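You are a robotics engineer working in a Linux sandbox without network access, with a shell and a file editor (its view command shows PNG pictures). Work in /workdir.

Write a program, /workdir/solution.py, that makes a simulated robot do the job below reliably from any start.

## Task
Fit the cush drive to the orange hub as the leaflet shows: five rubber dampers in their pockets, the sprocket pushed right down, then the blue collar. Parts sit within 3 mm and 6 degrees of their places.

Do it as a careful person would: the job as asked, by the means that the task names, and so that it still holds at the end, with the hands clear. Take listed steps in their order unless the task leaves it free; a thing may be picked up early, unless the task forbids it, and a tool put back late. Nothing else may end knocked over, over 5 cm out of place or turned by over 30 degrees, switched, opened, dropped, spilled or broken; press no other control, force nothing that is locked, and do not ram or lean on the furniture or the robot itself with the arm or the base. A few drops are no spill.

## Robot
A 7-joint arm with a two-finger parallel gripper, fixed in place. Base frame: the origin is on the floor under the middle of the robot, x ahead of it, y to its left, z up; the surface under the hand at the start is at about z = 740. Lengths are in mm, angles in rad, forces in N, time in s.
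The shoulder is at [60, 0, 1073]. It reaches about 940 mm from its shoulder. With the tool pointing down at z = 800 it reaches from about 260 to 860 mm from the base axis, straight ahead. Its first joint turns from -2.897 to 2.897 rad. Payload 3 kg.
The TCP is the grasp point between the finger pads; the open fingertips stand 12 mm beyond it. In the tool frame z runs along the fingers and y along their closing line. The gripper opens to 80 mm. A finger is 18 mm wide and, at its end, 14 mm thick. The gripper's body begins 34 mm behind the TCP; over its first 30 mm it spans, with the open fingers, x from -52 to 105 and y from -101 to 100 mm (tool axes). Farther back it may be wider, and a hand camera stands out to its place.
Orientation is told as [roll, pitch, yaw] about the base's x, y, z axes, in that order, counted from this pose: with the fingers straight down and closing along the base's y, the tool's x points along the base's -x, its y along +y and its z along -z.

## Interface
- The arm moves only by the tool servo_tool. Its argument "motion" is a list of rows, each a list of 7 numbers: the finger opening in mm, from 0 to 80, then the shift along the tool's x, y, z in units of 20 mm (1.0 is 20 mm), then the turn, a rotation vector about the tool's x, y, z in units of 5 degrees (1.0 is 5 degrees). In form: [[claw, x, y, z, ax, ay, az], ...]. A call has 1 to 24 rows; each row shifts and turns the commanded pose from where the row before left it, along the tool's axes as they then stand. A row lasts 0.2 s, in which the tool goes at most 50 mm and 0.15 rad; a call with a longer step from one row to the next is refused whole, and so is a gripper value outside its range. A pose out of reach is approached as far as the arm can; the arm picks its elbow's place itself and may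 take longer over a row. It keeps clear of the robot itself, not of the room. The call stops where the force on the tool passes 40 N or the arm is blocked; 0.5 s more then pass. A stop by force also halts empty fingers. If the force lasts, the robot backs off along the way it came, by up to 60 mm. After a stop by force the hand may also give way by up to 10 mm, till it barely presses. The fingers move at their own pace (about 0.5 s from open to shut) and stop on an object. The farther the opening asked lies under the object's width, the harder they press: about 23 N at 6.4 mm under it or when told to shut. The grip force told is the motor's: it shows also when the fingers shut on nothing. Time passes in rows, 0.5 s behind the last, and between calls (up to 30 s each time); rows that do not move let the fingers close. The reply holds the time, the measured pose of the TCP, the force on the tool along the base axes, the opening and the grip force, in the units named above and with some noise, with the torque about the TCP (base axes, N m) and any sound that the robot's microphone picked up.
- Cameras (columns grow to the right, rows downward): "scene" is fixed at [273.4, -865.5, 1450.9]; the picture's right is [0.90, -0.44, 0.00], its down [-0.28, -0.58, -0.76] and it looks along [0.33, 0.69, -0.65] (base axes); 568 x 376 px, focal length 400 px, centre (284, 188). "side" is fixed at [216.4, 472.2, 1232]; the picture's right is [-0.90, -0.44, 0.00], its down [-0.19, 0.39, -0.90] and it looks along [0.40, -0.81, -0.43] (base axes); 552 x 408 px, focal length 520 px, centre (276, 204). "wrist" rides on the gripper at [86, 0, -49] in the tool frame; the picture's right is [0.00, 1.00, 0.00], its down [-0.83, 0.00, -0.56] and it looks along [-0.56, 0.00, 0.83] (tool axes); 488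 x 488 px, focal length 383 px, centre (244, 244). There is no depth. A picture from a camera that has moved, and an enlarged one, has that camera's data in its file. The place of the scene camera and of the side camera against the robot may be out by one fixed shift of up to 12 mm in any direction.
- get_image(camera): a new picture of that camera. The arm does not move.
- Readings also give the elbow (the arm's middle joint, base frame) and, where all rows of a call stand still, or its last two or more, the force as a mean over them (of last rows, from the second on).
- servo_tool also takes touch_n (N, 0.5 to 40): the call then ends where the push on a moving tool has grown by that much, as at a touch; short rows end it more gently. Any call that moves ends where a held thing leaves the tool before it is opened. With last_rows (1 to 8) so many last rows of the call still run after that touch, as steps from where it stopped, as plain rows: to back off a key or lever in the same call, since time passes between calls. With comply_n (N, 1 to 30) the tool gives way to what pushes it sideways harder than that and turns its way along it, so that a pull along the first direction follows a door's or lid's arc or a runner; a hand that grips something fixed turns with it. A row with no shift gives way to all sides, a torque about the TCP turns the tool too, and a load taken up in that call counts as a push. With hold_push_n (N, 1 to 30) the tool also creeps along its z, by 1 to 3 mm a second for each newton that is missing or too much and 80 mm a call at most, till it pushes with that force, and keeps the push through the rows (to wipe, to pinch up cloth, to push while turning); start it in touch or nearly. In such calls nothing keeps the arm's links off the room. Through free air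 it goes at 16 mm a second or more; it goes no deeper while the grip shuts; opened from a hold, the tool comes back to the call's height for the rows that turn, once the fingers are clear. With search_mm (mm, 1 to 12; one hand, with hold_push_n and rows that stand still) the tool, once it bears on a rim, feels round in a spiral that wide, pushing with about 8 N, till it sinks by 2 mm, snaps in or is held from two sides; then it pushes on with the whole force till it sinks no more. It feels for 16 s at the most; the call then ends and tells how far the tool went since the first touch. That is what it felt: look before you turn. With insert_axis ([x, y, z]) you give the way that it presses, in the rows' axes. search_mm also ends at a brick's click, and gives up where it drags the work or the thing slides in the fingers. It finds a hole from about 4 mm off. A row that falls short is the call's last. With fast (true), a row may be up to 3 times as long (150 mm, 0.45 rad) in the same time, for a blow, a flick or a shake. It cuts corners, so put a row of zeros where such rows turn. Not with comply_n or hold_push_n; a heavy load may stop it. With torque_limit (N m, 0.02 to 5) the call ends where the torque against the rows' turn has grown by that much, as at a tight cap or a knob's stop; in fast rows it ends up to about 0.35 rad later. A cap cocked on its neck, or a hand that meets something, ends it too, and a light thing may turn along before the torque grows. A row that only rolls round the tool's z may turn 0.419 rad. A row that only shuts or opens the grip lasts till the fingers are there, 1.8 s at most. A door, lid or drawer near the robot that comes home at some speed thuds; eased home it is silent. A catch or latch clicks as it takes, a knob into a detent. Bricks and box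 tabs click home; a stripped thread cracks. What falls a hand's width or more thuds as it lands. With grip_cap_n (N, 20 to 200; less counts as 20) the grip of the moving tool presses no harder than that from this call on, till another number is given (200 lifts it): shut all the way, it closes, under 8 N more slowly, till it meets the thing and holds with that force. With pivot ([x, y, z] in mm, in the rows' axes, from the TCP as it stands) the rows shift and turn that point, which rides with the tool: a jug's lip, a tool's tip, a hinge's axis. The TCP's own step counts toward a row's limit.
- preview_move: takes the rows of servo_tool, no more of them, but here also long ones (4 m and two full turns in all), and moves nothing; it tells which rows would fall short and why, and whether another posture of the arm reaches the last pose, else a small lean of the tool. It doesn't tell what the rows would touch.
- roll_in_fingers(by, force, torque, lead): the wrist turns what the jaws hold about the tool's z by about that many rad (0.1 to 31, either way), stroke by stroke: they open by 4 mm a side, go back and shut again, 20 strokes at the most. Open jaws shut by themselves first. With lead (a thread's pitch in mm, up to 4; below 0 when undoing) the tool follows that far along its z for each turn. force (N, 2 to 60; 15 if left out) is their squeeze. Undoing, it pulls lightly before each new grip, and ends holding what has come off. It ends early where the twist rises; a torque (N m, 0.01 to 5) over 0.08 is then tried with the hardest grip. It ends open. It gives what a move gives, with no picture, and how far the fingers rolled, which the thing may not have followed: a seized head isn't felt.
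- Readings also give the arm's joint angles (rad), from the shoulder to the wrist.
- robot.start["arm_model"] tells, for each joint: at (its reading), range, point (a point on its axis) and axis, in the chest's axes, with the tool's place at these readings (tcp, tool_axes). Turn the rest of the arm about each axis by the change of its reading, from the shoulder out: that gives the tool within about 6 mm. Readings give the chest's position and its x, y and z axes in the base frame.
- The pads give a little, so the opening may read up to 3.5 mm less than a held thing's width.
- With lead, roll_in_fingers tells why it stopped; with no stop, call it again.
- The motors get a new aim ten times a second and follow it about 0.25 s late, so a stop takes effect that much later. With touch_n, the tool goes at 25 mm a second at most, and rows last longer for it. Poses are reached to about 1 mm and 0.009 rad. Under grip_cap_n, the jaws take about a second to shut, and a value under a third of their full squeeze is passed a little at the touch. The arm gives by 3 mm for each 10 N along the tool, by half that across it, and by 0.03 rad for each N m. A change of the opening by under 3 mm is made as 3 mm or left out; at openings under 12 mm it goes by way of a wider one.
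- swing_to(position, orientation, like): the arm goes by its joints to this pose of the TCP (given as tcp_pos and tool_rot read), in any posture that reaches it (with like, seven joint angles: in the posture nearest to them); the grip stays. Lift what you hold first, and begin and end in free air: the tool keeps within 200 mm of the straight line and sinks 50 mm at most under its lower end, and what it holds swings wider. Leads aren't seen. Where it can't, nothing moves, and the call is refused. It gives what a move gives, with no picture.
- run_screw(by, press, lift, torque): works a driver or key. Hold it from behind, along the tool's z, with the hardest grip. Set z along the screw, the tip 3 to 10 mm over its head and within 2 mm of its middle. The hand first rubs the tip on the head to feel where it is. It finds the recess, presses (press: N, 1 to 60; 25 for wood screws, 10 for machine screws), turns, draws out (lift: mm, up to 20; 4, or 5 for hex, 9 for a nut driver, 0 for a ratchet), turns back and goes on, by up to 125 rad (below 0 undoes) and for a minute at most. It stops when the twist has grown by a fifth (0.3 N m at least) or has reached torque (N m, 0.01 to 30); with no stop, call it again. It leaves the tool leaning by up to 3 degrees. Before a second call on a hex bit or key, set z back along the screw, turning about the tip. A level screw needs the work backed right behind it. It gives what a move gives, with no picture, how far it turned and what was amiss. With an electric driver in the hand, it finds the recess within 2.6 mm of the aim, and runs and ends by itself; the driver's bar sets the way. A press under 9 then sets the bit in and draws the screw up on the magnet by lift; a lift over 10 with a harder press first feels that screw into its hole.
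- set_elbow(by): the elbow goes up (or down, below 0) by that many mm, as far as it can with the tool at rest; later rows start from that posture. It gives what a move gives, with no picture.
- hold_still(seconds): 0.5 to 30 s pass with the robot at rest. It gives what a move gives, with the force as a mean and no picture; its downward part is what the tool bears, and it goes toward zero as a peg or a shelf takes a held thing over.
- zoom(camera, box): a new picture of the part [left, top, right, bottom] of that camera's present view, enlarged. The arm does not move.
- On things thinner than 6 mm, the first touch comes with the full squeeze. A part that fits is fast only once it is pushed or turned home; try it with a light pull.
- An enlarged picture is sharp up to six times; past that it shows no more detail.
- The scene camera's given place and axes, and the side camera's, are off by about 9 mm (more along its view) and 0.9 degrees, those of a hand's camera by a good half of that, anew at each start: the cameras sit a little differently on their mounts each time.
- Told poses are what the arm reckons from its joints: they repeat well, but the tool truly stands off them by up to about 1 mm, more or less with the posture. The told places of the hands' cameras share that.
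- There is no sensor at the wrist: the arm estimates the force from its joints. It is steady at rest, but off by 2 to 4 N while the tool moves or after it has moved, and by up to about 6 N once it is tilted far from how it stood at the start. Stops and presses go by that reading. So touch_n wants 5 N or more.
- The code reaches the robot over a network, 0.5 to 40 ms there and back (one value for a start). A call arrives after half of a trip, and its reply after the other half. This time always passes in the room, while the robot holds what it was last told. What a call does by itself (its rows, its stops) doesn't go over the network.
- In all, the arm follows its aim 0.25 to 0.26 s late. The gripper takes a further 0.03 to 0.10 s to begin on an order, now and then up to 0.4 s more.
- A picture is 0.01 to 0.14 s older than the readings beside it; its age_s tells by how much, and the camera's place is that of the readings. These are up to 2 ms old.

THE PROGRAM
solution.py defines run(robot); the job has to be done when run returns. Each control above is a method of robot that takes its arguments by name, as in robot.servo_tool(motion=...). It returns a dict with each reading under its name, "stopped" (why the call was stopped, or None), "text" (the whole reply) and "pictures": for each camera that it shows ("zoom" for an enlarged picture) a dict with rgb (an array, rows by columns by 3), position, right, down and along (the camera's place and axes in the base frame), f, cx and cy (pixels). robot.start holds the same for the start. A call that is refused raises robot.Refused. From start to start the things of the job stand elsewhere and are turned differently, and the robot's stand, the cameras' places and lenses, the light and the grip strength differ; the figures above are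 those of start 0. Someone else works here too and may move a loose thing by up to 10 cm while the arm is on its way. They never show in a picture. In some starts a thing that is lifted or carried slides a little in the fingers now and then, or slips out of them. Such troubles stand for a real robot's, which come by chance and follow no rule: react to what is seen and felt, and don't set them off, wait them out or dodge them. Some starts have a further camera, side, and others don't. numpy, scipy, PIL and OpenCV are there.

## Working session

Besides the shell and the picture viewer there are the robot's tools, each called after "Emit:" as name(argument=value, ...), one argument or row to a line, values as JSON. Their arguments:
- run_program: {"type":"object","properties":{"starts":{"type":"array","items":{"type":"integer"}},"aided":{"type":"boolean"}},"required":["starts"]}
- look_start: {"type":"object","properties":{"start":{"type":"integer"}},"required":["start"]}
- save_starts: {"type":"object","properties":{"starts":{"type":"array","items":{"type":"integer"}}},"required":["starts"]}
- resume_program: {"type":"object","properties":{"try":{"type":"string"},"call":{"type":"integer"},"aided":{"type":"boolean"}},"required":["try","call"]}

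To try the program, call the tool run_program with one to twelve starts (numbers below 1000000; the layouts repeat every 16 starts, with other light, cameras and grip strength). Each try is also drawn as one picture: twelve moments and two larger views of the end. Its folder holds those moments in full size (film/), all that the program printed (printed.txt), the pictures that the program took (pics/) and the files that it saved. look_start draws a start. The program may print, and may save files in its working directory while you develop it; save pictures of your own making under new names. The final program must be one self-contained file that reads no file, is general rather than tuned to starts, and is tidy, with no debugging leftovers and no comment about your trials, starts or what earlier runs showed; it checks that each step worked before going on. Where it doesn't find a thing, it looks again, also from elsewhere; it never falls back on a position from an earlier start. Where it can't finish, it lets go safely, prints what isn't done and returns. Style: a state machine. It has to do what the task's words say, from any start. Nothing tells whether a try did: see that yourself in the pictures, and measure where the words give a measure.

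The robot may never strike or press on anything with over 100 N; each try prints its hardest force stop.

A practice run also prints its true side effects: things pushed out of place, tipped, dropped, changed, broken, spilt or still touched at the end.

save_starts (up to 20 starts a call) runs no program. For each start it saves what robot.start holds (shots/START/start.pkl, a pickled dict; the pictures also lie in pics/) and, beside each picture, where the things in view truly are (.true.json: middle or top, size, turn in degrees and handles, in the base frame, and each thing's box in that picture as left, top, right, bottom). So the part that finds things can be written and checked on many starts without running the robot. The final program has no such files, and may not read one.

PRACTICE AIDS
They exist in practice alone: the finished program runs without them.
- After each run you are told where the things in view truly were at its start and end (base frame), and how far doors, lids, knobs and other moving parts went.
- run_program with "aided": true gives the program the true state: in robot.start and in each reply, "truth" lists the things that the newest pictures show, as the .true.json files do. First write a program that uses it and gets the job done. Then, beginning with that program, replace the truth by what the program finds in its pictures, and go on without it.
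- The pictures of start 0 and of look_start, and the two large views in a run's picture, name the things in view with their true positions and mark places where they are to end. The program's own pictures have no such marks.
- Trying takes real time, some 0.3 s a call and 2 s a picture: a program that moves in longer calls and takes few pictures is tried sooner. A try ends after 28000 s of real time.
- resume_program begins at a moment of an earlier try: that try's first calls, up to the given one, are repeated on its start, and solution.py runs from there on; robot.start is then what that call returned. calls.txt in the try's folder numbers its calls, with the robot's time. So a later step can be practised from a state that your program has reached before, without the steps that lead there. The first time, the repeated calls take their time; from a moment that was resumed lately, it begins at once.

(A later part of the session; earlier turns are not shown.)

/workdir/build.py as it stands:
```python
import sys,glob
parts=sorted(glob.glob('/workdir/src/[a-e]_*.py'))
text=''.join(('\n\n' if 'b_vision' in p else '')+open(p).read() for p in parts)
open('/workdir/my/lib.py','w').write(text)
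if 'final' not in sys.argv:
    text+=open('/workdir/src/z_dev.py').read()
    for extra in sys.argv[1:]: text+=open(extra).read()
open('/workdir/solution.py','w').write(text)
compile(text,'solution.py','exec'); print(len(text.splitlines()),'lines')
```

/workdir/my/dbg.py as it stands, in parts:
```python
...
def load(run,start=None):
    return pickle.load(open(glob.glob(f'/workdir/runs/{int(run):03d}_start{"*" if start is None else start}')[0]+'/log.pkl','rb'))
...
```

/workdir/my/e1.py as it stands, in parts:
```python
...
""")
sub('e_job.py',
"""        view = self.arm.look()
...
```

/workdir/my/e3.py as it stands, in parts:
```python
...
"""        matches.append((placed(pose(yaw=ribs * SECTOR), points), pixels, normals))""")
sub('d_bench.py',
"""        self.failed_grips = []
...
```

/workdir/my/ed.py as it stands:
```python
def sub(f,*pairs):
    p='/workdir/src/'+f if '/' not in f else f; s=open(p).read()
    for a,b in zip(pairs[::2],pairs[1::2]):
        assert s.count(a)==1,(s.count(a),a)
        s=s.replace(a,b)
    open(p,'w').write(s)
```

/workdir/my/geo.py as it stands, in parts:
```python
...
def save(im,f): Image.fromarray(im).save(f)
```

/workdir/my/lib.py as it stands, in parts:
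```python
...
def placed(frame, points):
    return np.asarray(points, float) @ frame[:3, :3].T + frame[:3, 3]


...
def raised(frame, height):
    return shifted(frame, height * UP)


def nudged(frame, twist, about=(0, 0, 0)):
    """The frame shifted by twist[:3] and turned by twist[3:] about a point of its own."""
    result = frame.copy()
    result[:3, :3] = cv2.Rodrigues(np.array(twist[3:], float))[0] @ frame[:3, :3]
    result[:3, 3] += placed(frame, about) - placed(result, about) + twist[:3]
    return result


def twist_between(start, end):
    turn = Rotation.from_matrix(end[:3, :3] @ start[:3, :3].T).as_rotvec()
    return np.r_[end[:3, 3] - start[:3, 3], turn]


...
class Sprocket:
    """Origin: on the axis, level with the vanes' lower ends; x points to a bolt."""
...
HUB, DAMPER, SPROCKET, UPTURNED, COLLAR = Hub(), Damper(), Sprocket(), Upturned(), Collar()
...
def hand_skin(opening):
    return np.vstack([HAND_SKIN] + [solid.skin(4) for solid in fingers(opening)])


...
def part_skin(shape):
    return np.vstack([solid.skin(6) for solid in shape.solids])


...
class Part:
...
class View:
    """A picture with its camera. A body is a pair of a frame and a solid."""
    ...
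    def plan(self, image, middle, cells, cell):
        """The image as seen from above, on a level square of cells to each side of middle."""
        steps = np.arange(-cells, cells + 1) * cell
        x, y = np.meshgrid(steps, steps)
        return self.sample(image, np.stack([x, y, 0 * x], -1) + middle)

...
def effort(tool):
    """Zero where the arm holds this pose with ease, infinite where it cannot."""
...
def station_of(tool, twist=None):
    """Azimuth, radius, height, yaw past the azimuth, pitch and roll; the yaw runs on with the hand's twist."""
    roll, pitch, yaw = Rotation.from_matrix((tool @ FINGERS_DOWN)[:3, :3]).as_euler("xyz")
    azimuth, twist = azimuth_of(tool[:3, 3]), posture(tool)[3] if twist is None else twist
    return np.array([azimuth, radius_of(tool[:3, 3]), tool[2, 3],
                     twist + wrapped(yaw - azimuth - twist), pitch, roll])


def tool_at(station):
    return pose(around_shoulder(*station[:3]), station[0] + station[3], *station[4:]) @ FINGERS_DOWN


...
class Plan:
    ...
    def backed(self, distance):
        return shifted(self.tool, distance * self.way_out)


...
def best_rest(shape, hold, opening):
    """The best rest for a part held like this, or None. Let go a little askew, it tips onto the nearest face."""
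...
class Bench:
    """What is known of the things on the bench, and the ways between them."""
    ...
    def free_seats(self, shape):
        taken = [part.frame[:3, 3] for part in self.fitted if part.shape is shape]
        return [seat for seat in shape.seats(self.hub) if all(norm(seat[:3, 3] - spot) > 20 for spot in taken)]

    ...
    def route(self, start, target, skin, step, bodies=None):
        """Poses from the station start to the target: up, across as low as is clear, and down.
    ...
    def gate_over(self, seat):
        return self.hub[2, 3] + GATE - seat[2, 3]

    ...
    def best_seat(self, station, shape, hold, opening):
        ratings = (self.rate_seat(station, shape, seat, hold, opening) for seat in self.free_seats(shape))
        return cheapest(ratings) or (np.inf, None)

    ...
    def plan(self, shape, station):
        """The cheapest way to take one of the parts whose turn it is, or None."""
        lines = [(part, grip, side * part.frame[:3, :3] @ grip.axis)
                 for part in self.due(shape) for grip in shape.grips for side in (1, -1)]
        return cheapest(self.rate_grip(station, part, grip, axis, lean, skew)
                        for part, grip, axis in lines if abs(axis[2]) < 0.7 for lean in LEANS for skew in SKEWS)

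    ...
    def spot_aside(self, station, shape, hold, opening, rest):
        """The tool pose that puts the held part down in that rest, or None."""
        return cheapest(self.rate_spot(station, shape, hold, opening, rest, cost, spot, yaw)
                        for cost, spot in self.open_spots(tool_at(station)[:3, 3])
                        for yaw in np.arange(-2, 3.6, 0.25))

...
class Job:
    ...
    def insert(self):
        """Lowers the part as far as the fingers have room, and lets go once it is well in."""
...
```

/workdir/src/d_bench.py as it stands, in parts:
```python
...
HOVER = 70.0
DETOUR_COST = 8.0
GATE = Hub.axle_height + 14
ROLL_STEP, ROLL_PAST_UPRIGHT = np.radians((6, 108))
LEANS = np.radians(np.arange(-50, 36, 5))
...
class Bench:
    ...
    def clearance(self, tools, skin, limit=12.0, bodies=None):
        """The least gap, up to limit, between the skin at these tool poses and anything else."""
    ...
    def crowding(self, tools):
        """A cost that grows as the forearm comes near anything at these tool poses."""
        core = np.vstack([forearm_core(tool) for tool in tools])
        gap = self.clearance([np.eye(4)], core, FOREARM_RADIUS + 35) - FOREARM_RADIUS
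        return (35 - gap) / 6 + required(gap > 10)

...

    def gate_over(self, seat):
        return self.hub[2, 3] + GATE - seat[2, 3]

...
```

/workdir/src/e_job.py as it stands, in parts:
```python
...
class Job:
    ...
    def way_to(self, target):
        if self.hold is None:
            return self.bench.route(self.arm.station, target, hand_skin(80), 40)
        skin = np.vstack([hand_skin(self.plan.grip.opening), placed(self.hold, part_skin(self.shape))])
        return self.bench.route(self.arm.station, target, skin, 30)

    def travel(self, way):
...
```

Emit:
run_program(
  starts=[312,313,314,315,316,317,318,319,320,321,322,323],
)

```text
start 312: the program ran to its end; ended at 783 s after 506 calls; force stops 0; side effects: none; picture: runs/045_start312/film.png
truly, at the start (base frame, mm): rubber damper middle [560.0, 341.0, 754.0], turned -131.0 degrees; rubber damper middle [572.0, 445.0, 754.0], turned -167.0 degrees; rubber damper middle [384.0, 449.0, 754.0], turned -140.0 degrees; rubber damper middle [492.0, 674.0, 754.0], turned 47.0 degrees; rubber damper middle [593.0, 602.0, 754.0], turned -147.0 degrees; sprocket flange middle [622.0, 191.0, 768.0], turned 152.0 degrees; axle collar middle [784.0, 82.0, 749.0], turned 22.0 degrees
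truly, at the end (base frame, mm): rubber damper middle [710.0, 389.0, 818.0], turned 9.0 degrees; rubber damper middle [672.0, 427.0, 818.0], turned 81.0 degrees; rubber damper middle [633.0, 349.0, 818.0], turned -135.0 degrees; rubber damper middle [685.0, 341.0, 818.0], turned -63.0 degrees; rubber damper middle [624.0, 403.0, 818.0], turned 153.0 degrees; sprocket flange middle [665.0, 382.0, 837.0], turned 171.0 degrees; axle collar middle [664.0, 382.0, 874.0], turned 124.0 degrees; leaflet middle [805.0, 647.0, 873.0], turned -36.0 degrees
The damper slipped out of the fingers.
The damper slipped out of the fingers.
The damper has shifted in the fingers.
The damper slipped out of the fingers.
The damper has shifted in the fingers.
The damper slipped out of the fingers.
The collar slipped out of the fingers.
The cush drive is fitted.

start 313: the program ran to its end; ended at 435 s after 313 calls; force stops 0; side effects: none; picture: runs/045_start313/film.png
truly, at the start (base frame, mm): rubber damper middle [439.0, 295.0, 754.0], turned -101.0 degrees; rubber damper middle [649.0, 438.0, 754.0], turned -114.0 degrees; rubber damper middle [341.0, 393.0, 754.0], turned 80.0 degrees; rubber damper middle [457.0, 561.0, 754.0], turned 42.0 degrees; rubber damper middle [512.0, 458.0, 754.0], turned -168.0 degrees; sprocket flange middle [743.0, 159.0, 768.0], turned 99.0 degrees; axle collar middle [556.0, 175.0, 749.0], turned -4.0 degrees
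truly, at the end (base frame, mm): rubber damper middle [601.0, 357.0, 818.0], turned 81.0 degrees; rubber damper middle [553.0, 332.0, 818.0], turned 153.0 degrees; rubber damper middle [640.0, 318.0, 818.0], turned 9.0 degrees; rubber damper middle [615.0, 270.0, 818.0], turned -62.0 degrees; rubber damper middle [562.0, 278.0, 818.0], turned -135.0 degrees; sprocket flange middle [594.0, 311.0, 837.0], turned 99.0 degrees; axle collar middle [594.0, 311.0, 874.0], turned 6.0 degrees; leaflet middle [886.0, 482.0, 873.0], turned -38.0 degrees
The damper slipped out of the fingers.
The damper slipped out of the fingers.
The sprocket has shifted in the fingers.
The cush drive is fitted.

start 314: the program ran to its end; ended at 395 s after 279 calls; force stops 0; side effects: none; picture: runs/045_start314/film.png
truly, at the start (base frame, mm): rubber damper middle [127.0, 464.0, 754.0], turned 44.0 degrees; rubber damper middle [211.0, 706.0, 754.0], turned 158.0 degrees; rubber damper middle [109.0, 372.0, 754.0], turned 45.0 degrees; rubber damper middle [-11.0, 520.0, 754.0], turned 88.0 degrees; rubber damper middle [33.0, 680.0, 754.0], turned -91.0 degrees; sprocket flange middle [324.0, 394.0, 768.0], turned 17.0 degrees; axle collar middle [633.0, 652.0, 749.0], turned -98.0 degrees
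truly, at the end (base frame, mm): rubber damper middle [250.0, 544.0, 818.0], turned -90.0 degrees; rubber damper middle [223.0, 627.0, 818.0], turned 126.0 degrees; rubber damper middle [294.0, 576.0, 818.0], turned -18.0 degrees; rubber damper middle [277.0, 627.0, 818.0], turned 54.0 degrees; rubber damper middle [206.0, 576.0, 818.0], turned -163.0 degrees; sprocket flange middle [250.0, 590.0, 837.0], turned 0.0 degrees; axle collar middle [250.0, 590.0, 874.0], turned -141.0 degrees; leaflet middle [211.0, 888.0, 873.0], turned 6.0 degrees
The cush drive is fitted.

start 315: the program ran to its end; ended at 453 s after 332 calls; force stops 0; side effects: none; picture: runs/045_start315/film.png
truly, at the start (base frame, mm): rubber damper middle [547.0, 254.0, 754.0], turned -53.0 degrees; rubber damper middle [574.0, 461.0, 754.0], turned -153.0 degrees; rubber damper middle [447.0, 464.0, 754.0], turned -13.0 degrees; rubber damper middle [442.0, 623.0, 754.0], turned 32.0 degrees; rubber damper middle [654.0, 491.0, 754.0], turned -135.0 degrees; sprocket flange middle [785.0, 255.0, 768.0], turned -166.0 degrees; axle collar middle [927.0, 32.0, 749.0], turned 115.0 degrees
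truly, at the end (base frame, mm): rubber damper middle [636.0, 392.0, 818.0], turned 82.0 degrees; rubber damper middle [588.0, 367.0, 818.0], turned 153.0 degrees; rubber damper middle [650.0, 306.0, 818.0], turned -64.0 degrees; rubber damper middle [675.0, 354.0, 818.0], turned 9.0 degrees; rubber damper middle [597.0, 314.0, 818.0], turned -135.0 degrees; sprocket flange middle [630.0, 347.0, 837.0], turned -117.0 degrees; axle collar middle [629.0, 347.0, 874.0], turned 100.0 degrees; leaflet middle [921.0, 500.0, 873.0], turned -61.0 degrees
The damper slipped out of the fingers.
The damper slipped out of the fingers.
The sprocket slipped out of the fingers.
The cush drive is fitted.

start 316: the program ran to its end; ended at 427 s after 292 calls; force stops 0; side effects: none; picture: runs/045_start316/film.png
truly, at the start (base frame, mm): rubber damper middle [516.0, 133.0, 754.0], turned -74.0 degrees; rubber damper middle [763.0, 124.0, 754.0], turned -98.0 degrees; rubber damper middle [524.0, 275.0, 754.0], turned 100.0 degrees; rubber damper middle [603.0, 236.0, 754.0], turned -6.0 degrees; rubber damper middle [764.0, 341.0, 754.0], turned -28.0 degrees; sprocket flange middle [652.0, -71.0, 768.0], turned -77.0 degrees; axle collar middle [749.0, -265.0, 749.0], turned 25.0 degrees
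truly, at the end (base frame, mm): rubber damper middle [594.0, 100.0, 818.0], turned -179.0 degrees; rubber damper middle [678.0, 73.0, 818.0], turned -36.0 degrees; rubber damper middle [626.0, 144.0, 818.0], turned 108.0 degrees; rubber damper middle [677.0, 127.0, 818.0], turned 36.0 degrees; rubber damper middle [625.0, 56.0, 818.0], turned -109.0 degrees; sprocket flange middle [640.0, 100.0, 837.0], turned -90.0 degrees; axle collar middle [640.0, 100.0, 874.0], turned 55.0 degrees; leaflet middle [994.0, 153.0, 873.0], turned -75.0 degrees
The cush drive is fitted.

start 317: the program ran to its end; ended at 304 s after 225 calls; force stops 0; side effects: none; picture: runs/045_start317/film.png
truly, at the start (base frame, mm): rubber damper middle [425.0, 351.0, 754.0], turned -137.0 degrees; rubber damper middle [541.0, 337.0, 754.0], turned 160.0 degrees; rubber damper middle [345.0, 418.0, 754.0], turned 1.0 degrees; rubber damper middle [478.0, 555.0, 754.0], turned -6.0 degrees; rubber damper middle [624.0, 528.0, 754.0], turned -134.0 degrees; sprocket flange middle [778.0, 201.0, 768.0], turned 130.0 degrees; axle collar middle [670.0, 61.0, 749.0], turned -130.0 degrees
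truly, at the end (base frame, mm): rubber damper middle [597.0, 243.0, 818.0], turned -135.0 degrees; rubber damper middle [637.0, 321.0, 818.0], turned 81.0 degrees; rubber damper middle [674.0, 283.0, 818.0], turned 10.0 degrees; rubber damper middle [650.0, 234.0, 818.0], turned -63.0 degrees; rubber damper middle [588.0, 297.0, 818.0], turned 153.0 degrees; sprocket flange middle [629.0, 276.0, 837.0], turned 171.0 degrees; axle collar middle [630.0, 276.0, 874.0], turned -115.0 degrees; leaflet middle [814.0, 585.0, 873.0], turned -33.0 degrees
The cush drive is fitted.

start 318: the program ran to its end; ended at 389 s after 275 calls; force stops 0; side effects: none; picture: runs/045_start318/film.png
truly, at the start (base frame, mm): rubber damper middle [441.0, 357.0, 754.0], turned -126.0 degrees; rubber damper middle [503.0, 527.0, 754.0], turned 17.0 degrees; rubber damper middle [363.0, 531.0, 754.0], turned -130.0 degrees; rubber damper middle [422.0, 645.0, 754.0], turned 49.0 degrees; rubber damper middle [537.0, 708.0, 754.0], turned -52.0 degrees; sprocket flange middle [756.0, 362.0, 768.0], turned 23.0 degrees; axle collar middle [706.0, 140.0, 749.0], turned -155.0 degrees
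truly, at the end (base frame, mm): rubber damper middle [553.0, 473.0, 818.0], turned 152.0 degrees; rubber damper middle [601.0, 498.0, 818.0], turned 81.0 degrees; rubber damper middle [561.0, 420.0, 818.0], turned -136.0 degrees; rubber damper middle [615.0, 411.0, 818.0], turned -63.0 degrees; rubber damper middle [639.0, 460.0, 818.0], turned 9.0 degrees; sprocket flange middle [594.0, 453.0, 837.0], turned 27.0 degrees; axle collar middle [594.0, 453.0, 874.0], turned -140.0 degrees; leaflet middle [844.0, 588.0, 873.0], turned -43.0 degrees
The cush drive is fitted.

start 319: the program ran to its end; ended at 329 s after 240 calls; force stops 0; side effects: none; picture: runs/045_start319/film.png
truly, at the start (base frame, mm): rubber damper middle [457.0, 246.0, 754.0], turned 148.0 degrees; rubber damper middle [397.0, 333.0, 754.0], turned -121.0 degrees; rubber damper middle [335.0, 407.0, 754.0], turned 11.0 degrees; rubber damper middle [405.0, 481.0, 754.0], turned -123.0 degrees; rubber damper middle [543.0, 498.0, 754.0], turned -77.0 degrees; sprocket flange middle [578.0, 119.0, 768.0], turned -9.0 degrees; axle collar middle [716.0, -9.0, 749.0], turned 50.0 degrees
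truly, at the end (base frame, mm): rubber damper middle [615.0, 270.0, 818.0], turned -62.0 degrees; rubber damper middle [562.0, 278.0, 818.0], turned -135.0 degrees; rubber damper middle [639.0, 319.0, 818.0], turned 9.0 degrees; rubber damper middle [553.0, 332.0, 818.0], turned 153.0 degrees; rubber damper middle [602.0, 357.0, 818.0], turned 81.0 degrees; sprocket flange middle [594.0, 311.0, 837.0], turned -45.0 degrees; axle collar middle [594.0, 311.0, 874.0], turned 95.0 degrees; leaflet middle [872.0, 539.0, 873.0], turned -25.0 degrees
The damper slipped out of the fingers.
The cush drive is fitted.

start 320: the program ran to its end; ended at 348 s after 253 calls; force stops 0; side effects: none; picture: runs/045_start320/film.png
truly, at the start (base frame, mm): rubber damper middle [515.0, -94.0, 754.0], turned -168.0 degrees; rubber damper middle [616.0, -54.0, 754.0], turned 144.0 degrees; rubber damper middle [562.0, 58.0, 754.0], turned 48.0 degrees; rubber damper middle [664.0, 41.0, 754.0], turned 25.0 degrees; rubber damper middle [733.0, -80.0, 754.0], turned 129.0 degrees; sprocket flange middle [567.0, -418.0, 768.0], turned -165.0 degrees; axle collar middle [577.0, -563.0, 749.0], turned -63.0 degrees
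truly, at the end (base frame, mm): rubber damper middle [627.0, -223.0, 818.0], turned 36.0 degrees; rubber damper middle [544.0, -250.0, 818.0], turned -180.0 degrees; rubber damper middle [576.0, -294.0, 818.0], turned -109.0 degrees; rubber damper middle [627.0, -277.0, 818.0], turned -36.0 degrees; rubber damper middle [576.0, -206.0, 818.0], turned 108.0 degrees; sprocket flange middle [590.0, -250.0, 837.0], turned -162.0 degrees; axle collar middle [590.0, -250.0, 874.0], turned -33.0 degrees; leaflet middle [938.0, -316.0, 873.0], turned -92.0 degrees
The damper has shifted in the fingers.
The damper has shifted in the fingers.
The cush drive is fitted.

start 321: the program ran to its end; ended at 1776 s after 998 calls; force stops 0; side effects: cush damper on the floor; picture: runs/045_start321/film.png
truly, at the start (base frame, mm): rubber damper middle [465.0, 305.0, 754.0], turned -150.0 degrees; rubber damper middle [658.0, 268.0, 754.0], turned 1.0 degrees; rubber damper middle [556.0, 402.0, 754.0], turned 123.0 degrees; rubber damper middle [797.0, 445.0, 754.0], turned 39.0 degrees; rubber damper middle [761.0, 226.0, 754.0], turned 59.0 degrees; sprocket flange middle [448.0, 59.0, 768.0], turned 137.0 degrees; axle collar middle [657.0, -238.0, 749.0], turned -155.0 degrees
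truly, at the end (base frame, mm): rubber damper middle [634.0, 232.0, 14.0], turned -4.0 degrees; rubber damper middle [576.0, 106.0, 818.0], turned -108.0 degrees; rubber damper middle [576.0, 194.0, 818.0], turned 108.0 degrees; rubber damper middle [627.0, 177.0, 818.0], turned 37.0 degrees; rubber damper middle [627.0, 123.0, 818.0], turned -36.0 degrees; sprocket flange middle [448.0, 59.0, 768.0], turned 137.0 degrees; axle collar middle [657.0, -238.0, 749.0], turned -155.0 degrees; leaflet middle [922.0, 95.0, 873.0], turned -91.0 degrees
The damper has shifted in the fingers.
The damper slipped out of the fingers.
Not fitted: 1 x damper, 1 x sprocket, 1 x collar

start 322: the program ran to its end; ended at 347 s after 256 calls; force stops 0; side effects: none; picture: runs/045_start322/film.png
truly, at the start (base frame, mm): rubber damper middle [364.0, 442.0, 754.0], turned -32.0 degrees; rubber damper middle [475.0, 518.0, 754.0], turned -117.0 degrees; rubber damper middle [246.0, 549.0, 754.0], turned 81.0 degrees; rubber damper middle [384.0, 642.0, 754.0], turned 59.0 degrees; rubber damper middle [491.0, 650.0, 754.0], turned -167.0 degrees; sprocket flange middle [648.0, 234.0, 768.0], turned 35.0 degrees; axle collar middle [816.0, 128.0, 749.0], turned 97.0 degrees
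truly, at the end (base frame, mm): rubber damper middle [526.0, 384.0, 818.0], turned -135.0 degrees; rubber damper middle [566.0, 462.0, 818.0], turned 81.0 degrees; rubber damper middle [580.0, 376.0, 818.0], turned -63.0 degrees; rubber damper middle [604.0, 425.0, 818.0], turned 9.0 degrees; rubber damper middle [517.0, 438.0, 818.0], turned 153.0 degrees; sprocket flange middle [559.0, 417.0, 837.0], turned 27.0 degrees; axle collar middle [559.0, 417.0, 874.0], turned 143.0 degrees; leaflet middle [802.0, 654.0, 873.0], turned -59.0 degrees
The cush drive is fitted.

start 323: the program ran to its end; ended at 345 s after 245 calls; force stops 0; side effects: none; picture: runs/045_start323/film.png
truly, at the start (base frame, mm): rubber damper middle [497.0, -75.0, 754.0], turned 108.0 degrees; rubber damper middle [717.0, -144.0, 754.0], turned -165.0 degrees; rubber damper middle [519.0, 44.0, 754.0], turned 125.0 degrees; rubber damper middle [618.0, 95.0, 754.0], turned 14.0 degrees; rubber damper middle [710.0, 5.0, 754.0], turned 167.0 degrees; sprocket flange middle [440.0, -264.0, 768.0], turned -119.0 degrees; axle collar middle [662.0, -335.0, 749.0], turned -118.0 degrees
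truly, at the end (base frame, mm): rubber damper middle [544.0, -200.0, 818.0], turned -179.0 degrees; rubber damper middle [627.0, -173.0, 818.0], turned 35.0 degrees; rubber damper middle [576.0, -244.0, 818.0], turned -108.0 degrees; rubber damper middle [627.0, -227.0, 818.0], turned -36.0 degrees; rubber damper middle [576.0, -156.0, 818.0], turned 108.0 degrees; sprocket flange middle [590.0, -200.0, 837.0], turned -90.0 degrees; axle collar middle [590.0, -200.0, 874.0], turned -118.0 degrees; leaflet middle [926.0, -142.0, 873.0], turned -74.0 degrees
The cush drive is fitted.
```

View /workdir/runs/045_start321/film.png

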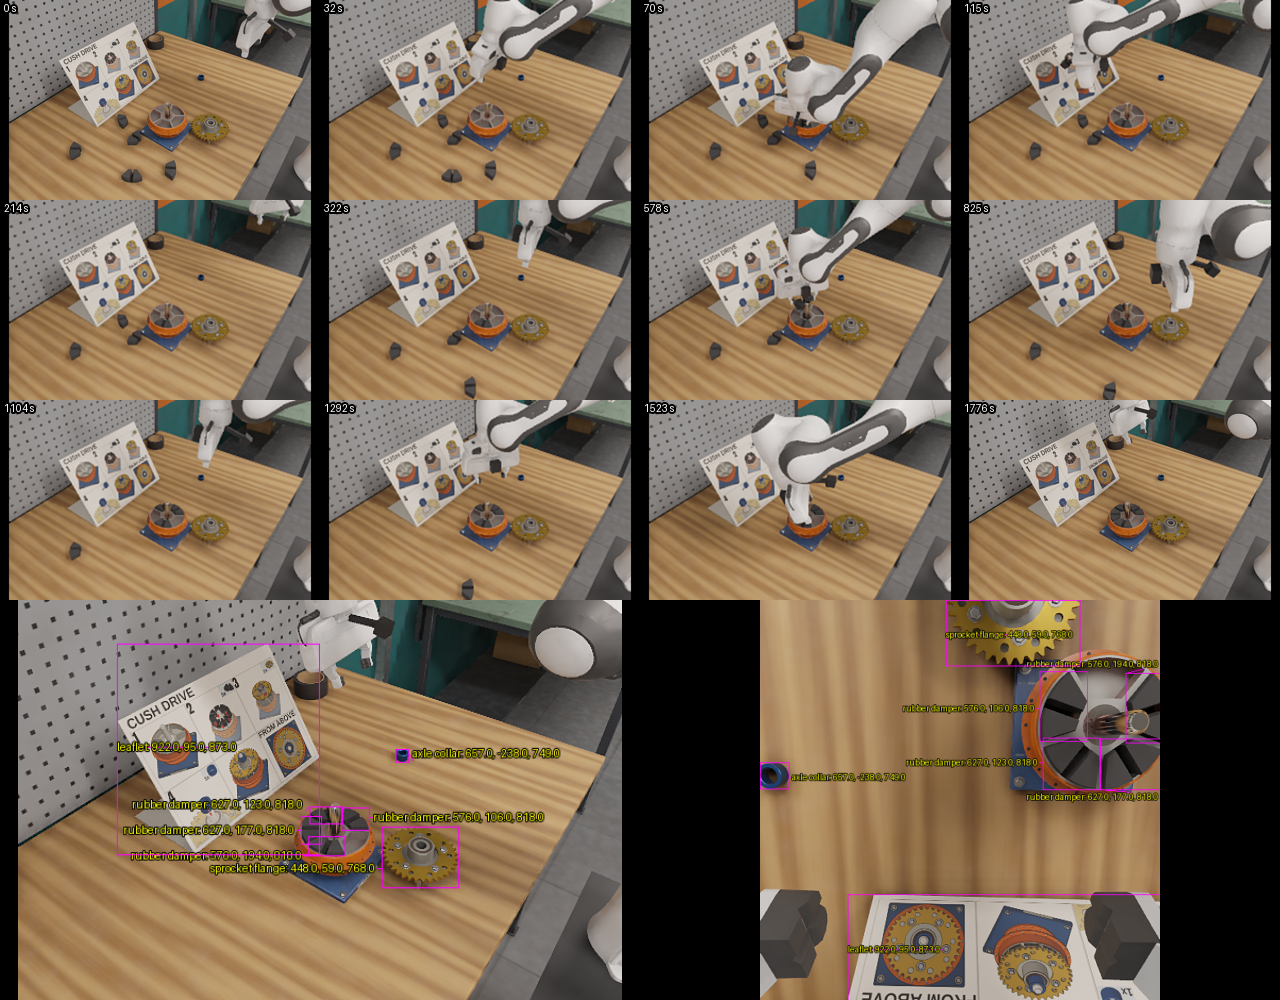

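```bash
cd /workdir/runs/045_start321; ls pics/*wrist.png | wc -l; ls pics | grep png | head -60 | tr '\n' ' '; awk '$4=="get_image"{printf "%s:%s ",$1,$2}' calls.txt | cut -c1-900; cat pics/010_wrist.json
```

```text
282
000_scene.png 000_side.png 000_wrist.png 002_scene.png 003_side.png 006_wrist.png 010_wrist.png 013_wrist.png 017_wrist.png 021_wrist.png 024_wrist.png 028_wrist.png 032_wrist.png 037_wrist.png 046_wrist.png 049_wrist.png 066_wrist.png 070_wrist.png 078_wrist.png 085_wrist.png 089_wrist.png 092_wrist.png 096_wrist.png 099_wrist.png 1003_wrist.png 1007_wrist.png 1010_wrist.png 1013_wrist.png 1016_wrist.png 1019_wrist.png 1022_wrist.png 1025_wrist.png 1028_wrist.png 1031_wrist.png 1034_wrist.png 1037_wrist.png 103_wrist.png 1041_wrist.png 1044_wrist.png 1047_wrist.png 1050_wrist.png 1053_wrist.png 108_wrist.png 111_wrist.png 115_wrist.png 118_wrist.png 121_wrist.png 125_wrist.png 130_wrist.png 134_wrist.png 139_wrist.png 142_wrist.png 145_wrist.png 149_wrist.png 152_wrist.png 155_wrist.png 159_wrist.png 162_wrist.png 165_wrist.png 168_wrist.png 2:1.3 3:1.3 6:3.7 9:6.3 12:10.1 15:14.1 18:18.6 21:22.9 24:27.3 27:31.5 31:45.0 38:53.0 41:56.6 55:73.8 58:79.6 65:88.2 71:96.4 74:101.8 77:105.3 80:109.1 83:112.4 86:115.6 90:146.2 93:151.4 96:155.2 99:158.9 102:162.2 105:165.4 109:194.0 113:198.1 117:202.7 120:206.7 123:209.8 126:215.3 129:220.1 132:222.9 135:228.3 138:231.9 141:235.6 144:239.0 147:242.1 151:273.4 154:276.4 157:279.2 160:282.1 164:286.3 167:291.4 174:300.3 179:309.0 185:318.5 188:322.2 191:325.4 194:330.0 197:333.6 200:337.4 203:340.7 206:343.9 210:372.2 213:376.0 216:381.0 219:384.6 222:388.4 225:391.8 229:395.9 234:427.8 237:432.6 240:436.4 243:440.2 246:443.6 249:446.7 253:476.3 256:479.1 260:485.9 263:490.6 266:493.4 269:496.3 272:499.1 275:504.4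 278:508.2 281:512.1 284:515.5 287:518.7 291:550.0 294:553.0 297:555.8 300:560.6 307:568.7 310:575.4 324:592.6 327:598.6 330:603.9 333:607.7 336:611.4 339:614.9 342:618.0 3
{"position": [389.1, -60.9, 1174.4], "right": [0.1755, 0.9844, 0.0026], "down": [0.8122, -0.1463, 0.5648], "along": [0.5563, -0.0969, -0.8252], "f": 383.2, "cx": 244.0, "cy": 244.0, "age_s": 0.115}
```

```bash
cd /workdir/runs/045_start321; sed -n 56,76p calls.txt | tr '\n' ';'; python3 - <<'EOF'
from PIL import Image
import json
names=['070','078','085','089']
W=Image.new('RGB',(4*400,400))
for k,n in enumerate(names):
    W.paste(Image.open(f'pics/{n}_wrist.png').resize((400,400)),(k*400,0)); print(n,json.load(open(f'pics/{n}_wrist.json'))['position'])
W.save('/workdir/my/m321.png')
EOF
```

```text
56 78.6 s servo_tool;57 79.6 s hold_still;58 79.6 s get_image;59 81.1 s servo_tool;60 82.0 s servo_tool;61 84.3 s servo_tool;62 85.7 s servo_tool;63 87.2 s servo_tool;64 88.2 s hold_still;65 88.2 s get_image;66 91.6 s servo_tool;67 92.6 s servo_tool;68 93.5 s servo_tool;69 95.4 s servo_tool;70 96.4 s hold_still;71 96.4 s get_image;72 100.7 s servo_tool;73 101.8 s hold_still;74 101.8 s get_image;75 104.3 s servo_tool;76 105.3 s hold_still;070 [380.1, 254.1, 880.2]
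078 [381.1, 254.1, 848.6]
085 [436.8, 231.6, 1096.8]
089 [570.6, 336.9, 1030.6]
```

View /workdir/my/m321.png

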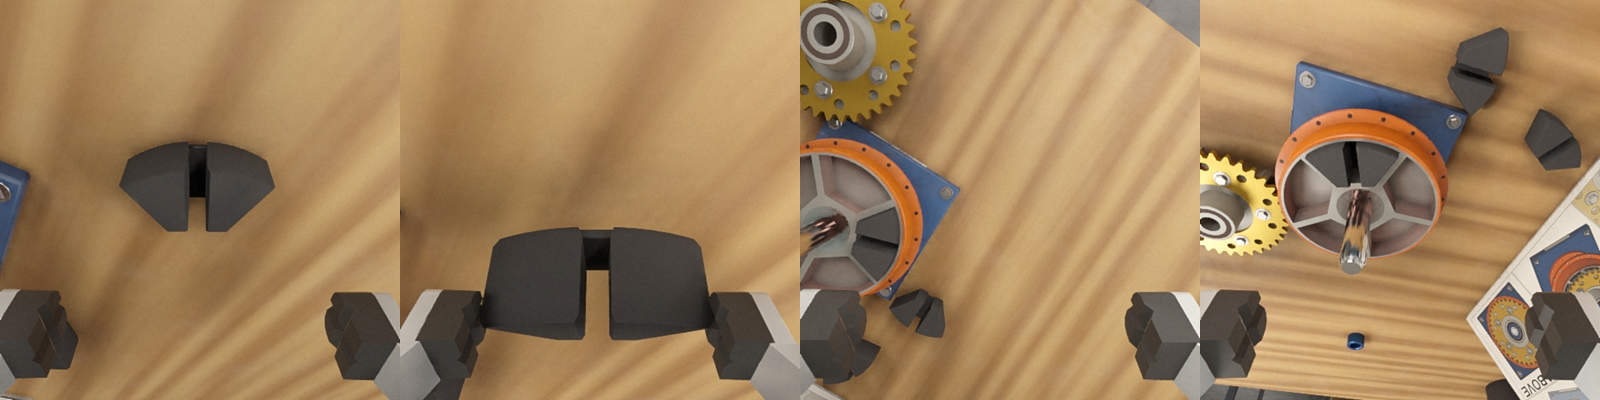

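```bash
cd /workdir; cat > solution.py <<'EOF'
def run(robot):
    print(robot.start["text"][:900])
    for k in range(3):
        r = robot.get_image(camera="scene")
        print(r["t"], [(t["centre"], t["tilt"]) for t in r.get("truth", []) if "damper" in t["name"]])
        robot.hold_still(seconds=0.5)
EOF
```

```text
(no output)
```

Emit:
resume_program(
  try="045_start321",
  call=66,
  aided=true,
)

```text
start 321: the program crashed; ended at 92 s after 1 calls; force stops 0; side effects: cush damper on the floor; picture: runs/046_start321/film.png
truly, at the start (base frame, mm): rubber damper middle [465.0, 305.0, 754.0], turned -150.0 degrees; rubber damper middle [658.0, 268.0, 754.0], turned 1.0 degrees; rubber damper middle [556.0, 402.0, 754.0], turned 123.0 degrees; rubber damper middle [797.0, 445.0, 754.0], turned 39.0 degrees; rubber damper middle [761.0, 226.0, 754.0], turned 59.0 degrees; sprocket flange middle [448.0, 59.0, 768.0], turned 137.0 degrees; axle collar middle [657.0, -238.0, 749.0], turned -155.0 degrees
truly, at the end (base frame, mm): rubber damper middle [166.0, 119.0, 761.0], turned 71.0 degrees; rubber damper middle [658.0, 268.0, 754.0], turned 1.0 degrees; rubber damper middle [576.0, 193.0, 818.0], turned 108.0 degrees; rubber damper middle [797.0, 445.0, 754.0], turned 39.0 degrees; rubber damper middle [761.0, 226.0, 754.0], turned 59.0 degrees; sprocket flange middle [448.0, 59.0, 768.0], turned 137.0 degrees; axle collar middle [657.0, -238.0, 749.0], turned -155.0 degrees
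t: 91.6
tcp_pos: [497.5, 273.5, 957.4]
tool_rot: [-0.002, -0.153, 0.902]
contact_force: [1.7, -0.1, 0.1]
wrist_torque: [-0.12, 0.26, 0.01]
opening: 0.0
gripper_force: 15.7
joint angles: [0.527, 0.014, 0.024, 2.421, 0.096, 0.565, -0.428]
elbow: [134.2, 45.3, 1387.9]
joints allow a turn about the tool's z of: [2.443, -3.142]
chest position: [-0.1, -0.3, 1072.9]
chest axes: [[1.0, 0.0, 0.0], [0.0, 1.0, 0.0], [0.0, 0.0, 1.0]]
heard: thud
stopped in row 10: the held thing left the tool; the commanded pose is now the measured one
Traceback (most recent call last):
  File "solution.py", line 5, in run
    print(r["t"], [(t["centre"], t["tilt"]) for t in r.get("truth", []) if "damper" in t["name"]])
          ~^^^^^
KeyError: 't'
```

```bash
cd /workdir; cp my/final_v2.py solution.py; grep -h "!! after_drop" runs/02[34]_*/log.txt runs/031_*/log.txt | awk '{print $3,$4,$5}' | sort | tr '\n' ';'; echo
cat > my/route_test.py <<'EOF'
import sys,pickle,glob,json
sys.path.insert(0,'/workdir/my')
from lib import *
np.set_printoptions(precision=0,suppress=True,linewidth=200)
def bench_of(run):
    L=pickle.load(open(f'/workdir/runs/{run}/log.pkl','rb'))
    e=next(x for x in L if x['state']=='approach')
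    b=Bench(); b.hub,b.plate,b.leaflet=e['hub'],e['plate'],e['leaflet']
    S={s.name:s for s in (DAMPER,SPROCKET,COLLAR)}
    b.loose=[Part(S[n],f) for n,f,x in e['loose']]
    b.surveys=[View(x['picture'],x['tool'],x['opening']) for x in L if x['camera']=='wrist'][:3]
    return b,e
if __name__=='__main__':
  for run in sys.argv[1:]:
    b,e=bench_of(run); st=station_of(e['tool']); print(run)
    for shape in [DAMPER]*5+[SPROCKET,COLLAR]:
        p=b.plan(shape,st)
        if p is None: print('none'); continue
        b.loose.remove(p.part); st=station_of(p.backed(40))
        skin=np.vstack([hand_skin(p.grip.opening),placed(p.hold,part_skin(shape))])
        seat=b.best_seat(st,shape,p.hold,p.grip.opening)[1] if p.direct else None
        if seat is None:
            t=b.spot_aside(st,shape,p.hold,p.grip.opening,best_rest(shape,p.hold,p.grip.opening)); t=raised(t,30); seat=b.free_seats(shape)[0]; k='aside'
        else: t=raised(seat,b.gate_over(seat))@inv(p.hold); k='direct'
        way=b.route(st,t,skin,30)
        print(' ',shape.name[0],k,' '.join('%.0f'%(placed(w@p.hold,part_skin(shape))[:,2].min()-b.level) for w in way))
        b.fitted.append(Part(shape,seat)); st=station_of(t)
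EOF
ls runs | grep -E "^02[34]" | tr '\n' ' '; python3 my/route_test.py 023_start101 023_start96
```

```text
collar z796 hub388;collar z921 hub275;damper z793 hub281;damper z803 hub157;damper z806 hub297;damper z818 hub269;damper z820 hub268;damper z821 hub142;damper z829 hub204;damper z863 hub182;damper z867 hub141;damper z872 hub104;damper z877 hub203;damper z883 hub130;damper z914 hub66;damper z930 hub219;sprocket z835 hub171;sprocket z836 hub189;
023_start100 023_start101 023_start102 023_start103 023_start104 023_start105 023_start106 023_start107 023_start96 023_start97 023_start98 023_start99 024_start108 024_start109 024_start110 024_start111 024_start112 024_start113 024_start114 024_start115 024_start116 024_start117 024_start118 024_start119 023_start101
  d direct 69 99 129 159 159 160 160 161 161 162 162 163 163 164
  d direct 69 99 129 159 159 159 160 160 160 160 161 161 161 161 162 162 162 162 163 163 163 163 164 164
  d direct 47 55 62 70 78 86 94 101 109 117 125 133 141 148 156 164
  d aside 38 36 35 33 32 30
  d aside 60 60 60 60 60 60 60 60 60 60 60 60 60 60 30
  s direct 69 99 129 159 160 161 161 162 163 163 164
  c direct 53 67 81 95 109 122 136 150 164 164 164
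023_start96
  d direct 49 59 68 78 87 97 107 116 126 135 145 154 164
  d direct 53 67 81 95 109 123 136 150 164
  d direct 44 50 55 60 66 71 77 82 88 93 99 104 109 115 120 126 131 137 142 148 153 159 164 164 164
  d direct 40 40 53 67 81 95 109 123 136 150 164 164 164
  d aside 38 37 35 34 33 31 30
  s direct 70 100 130 160 160 161 162 163 163 164
  c direct 69 99 129 159 160 160 160 161 161 162 162 162 163 163 164 164
```

```bash
cd /workdir/my; cat > p.py <<'EOF'
from ed import sub
sub('d_bench.py','''    def gate_over(self, seat):
''','''    def lowered(self, way, skin):
        """The way with its middle sunk as low as is clear, so that a part that slips out does not fall far."""
        def lowest(tool):
            room, strain = placed(tool, skin)[:, 2].min() - self.level - CARRY_HEIGHT, effort(tool)
            for _ in np.arange(8, room, 8):
                below = raised(tool, -8)
                if effort(below) > strain + 3 or self.clearance([below], skin, 18) < 18 or self.crowding([below]) > 2:
                    break
                tool = below
            return tool[2, 3]

        heights = np.array([way[0][2, 3], *map(lowest, way[1:-1]), way[-1][2, 3]])
        apart = abs(np.arange(len(way))[:, None] - np.arange(len(way)))
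        heights = (heights - 25 * np.maximum(apart - 1, 0)).max(1)
        return [raised(tool, min(0, height - tool[2, 3])) for tool, height in zip(way, heights)]

    def gate_over(self, seat):
''','''DETOUR_COST = 8.0
''','''DETOUR_COST = 8.0
CARRY_HEIGHT = Sprocket.height + 6
''')
sub('e_job.py','''        return self.bench.route(self.arm.station, target, skin, 30)
''','''        way = self.bench.route(self.arm.station, target, skin, 30)
        return way and self.bench.lowered([self.arm.aim] + way, skin)[1:]
''')
sub('/workdir/my/route_test.py','''        b.fitted.append''','''        import time; t0=time.time(); low=b.lowered([tool_at(st)]+way,skin); dt=time.time()-t0
        print('     low   ',' '.join('%.0f'%(placed(w@p.hold,part_skin(shape))[:,2].min()-b.level) for w in low[1:]),'| step %.0f gap %.0f %.1fs'%(max(norm((x-y)[:3,3]) for x,y in zip(low,low[1:])),min(b.clearance([nudged(x,twist_between(x,y)*f)],skin,40) for x,y in zip(low[1:],low[2:]) for f in (0,.5)),dt))
        b.fitted.append''')
EOF
python3 p.py; cd ..; python3 build.py; python3 my/route_test.py 023_start101 023_start96 024_start110
```

```text
2036 lines
023_start101
  d direct 69 99 129 159 159 160 160 161 161 162 162 163 163 164
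     low    69 69 67 65 64 88 105 129 154 162 162 163 163 164 | step 36 gap 13 0.1s
  d direct 69 99 129 159 159 159 160 160 160 160 161 161 161 161 162 162 162 162 163 163 163 163 164 164
     low    69 69 67 65 63 64 80 104 104 113 113 113 113 129 154 162 162 162 163 163 163 163 164 164 | step 30 gap 12 0.1s
  d direct 47 55 62 70 78 86 94 101 109 117 125 133 141 148 156 164
     low    47 55 62 70 70 70 70 70 69 84 109 109 114 139 156 164 | step 30 gap 25 0.0s
  d aside 38 36 35 33 32 30
     low    38 36 35 33 32 30 | step 26 gap 31 0.0s
  d aside 60 60 60 60 60 60 60 60 60 60 60 60 60 60 30
     low    60 60 60 60 60 60 60 60 60 60 60 60 60 60 30 | step 30 gap 25 0.0s
  s direct 69 99 129 159 160 161 161 162 163 163 164
     low    69 69 67 88 113 137 161 162 163 163 164 | step 36 gap 12 0.1s
  c direct 53 67 81 95 109 122 136 150 164 164 164
     low    53 67 81 95 109 122 136 150 164 164 164 | step 30 gap 13 0.0s
023_start96
  d direct 49 59 68 78 87 97 107 116 126 135 145 154 164
     low    49 59 68 70 70 67 92 110 110 129 145 154 164 | step 36 gap 17 0.0s
  d direct 53 67 81 95 109 123 136 150 164
     low    53 67 81 95 109 114 136 150 164 | step 31 gap 23 0.0s
  d direct 44 50 55 60 66 71 77 82 88 93 99 104 109 115 120 126 131 137 142 148 153 159 164 164 164
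     low    44 50 55 60 66 69 69 69 69 69 69 77 91 104 118 118 118 123 142 148 153 153 156 164 164 | step 31 gap 14 0.1s
  d direct 40 40 53 67 81 95 109 123 136 150 164 164 164
     low    40 40 53 67 76 95 107 112 112 114 139 164 164 | step 34 gap 12 0.0s
  d aside 38 37 35 34 33 31 30
     low    38 37 35 34 33 31 30 | step 28 gap 31 0.0s
  s direct 70 100 130 160 160 161 162 163 163 164
     low    70 70 87 112 137 161 162 163 163 164 | step 39 gap 12 0.1s
  c direct 69 99 129 159 160 160 160 161 161 162 162 162 163 163 164 164
     low    69 69 67 65 64 64 65 65 74 98 122 131 155 163 164 164 | step 36 gap 14 0.1s
024_start110
  d direct 70 100 130 160 160 160 160 161 161 161 161 162 162 162 162 163 163 163 163 164 164
     low    70 70 68 66 64 64 65 65 65 89 106 106 113 138 162 163 163 163 163 164 164 | step 31 gap 13 0.1s
  d direct 53 67 81 95 109 123 136 150 164
     low    53 67 68 93 107 114 136 150 164 | step 36 gap 23 0.0s
  d direct 50 60 71 81 91 102 112 122 133 143 154 164
     low    50 60 65 81 91 102 112 117 117 139 154 164 | step 26 gap 17 0.0s
  d aside 35 35 35 35 35 34 34 34 34 34 34 33 33 33 33 33 33 32 32 32 32 32 32 31 31 31 31 31 31 30 30 30 30
     low    35 35 35 35 35 34 34 34 34 34 34 33 33 33 33 33 33 32 32 32 32 32 32 31 31 31 31 31 31 30 30 30 30 | step 8 gap 27 0.0s
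  d aside 60 60 60 60 60 60 60 60 60 60 60 60 60 60 60 60 60 60 60 60 60 60 60 30
     low    60 60 60 60 60 60 60 60 60 60 60 60 60 60 60 60 60 60 60 60 60 60 60 30 | step 30 gap 16 0.0s
  s direct 69 99 129 159 189 189 189 189 189 189 189 189 164
     low    69 69 67 73 98 123 148 173 173 173 173 173 164 | step 36 gap 18 0.1s
  c direct 39 50 60 71 81 91 102 112 122 133 143 154 164 164 164
     low    39 50 60 65 67 70 75 100 122 133 143 154 164 164 164 | step 36 gap 14 0.0s
```

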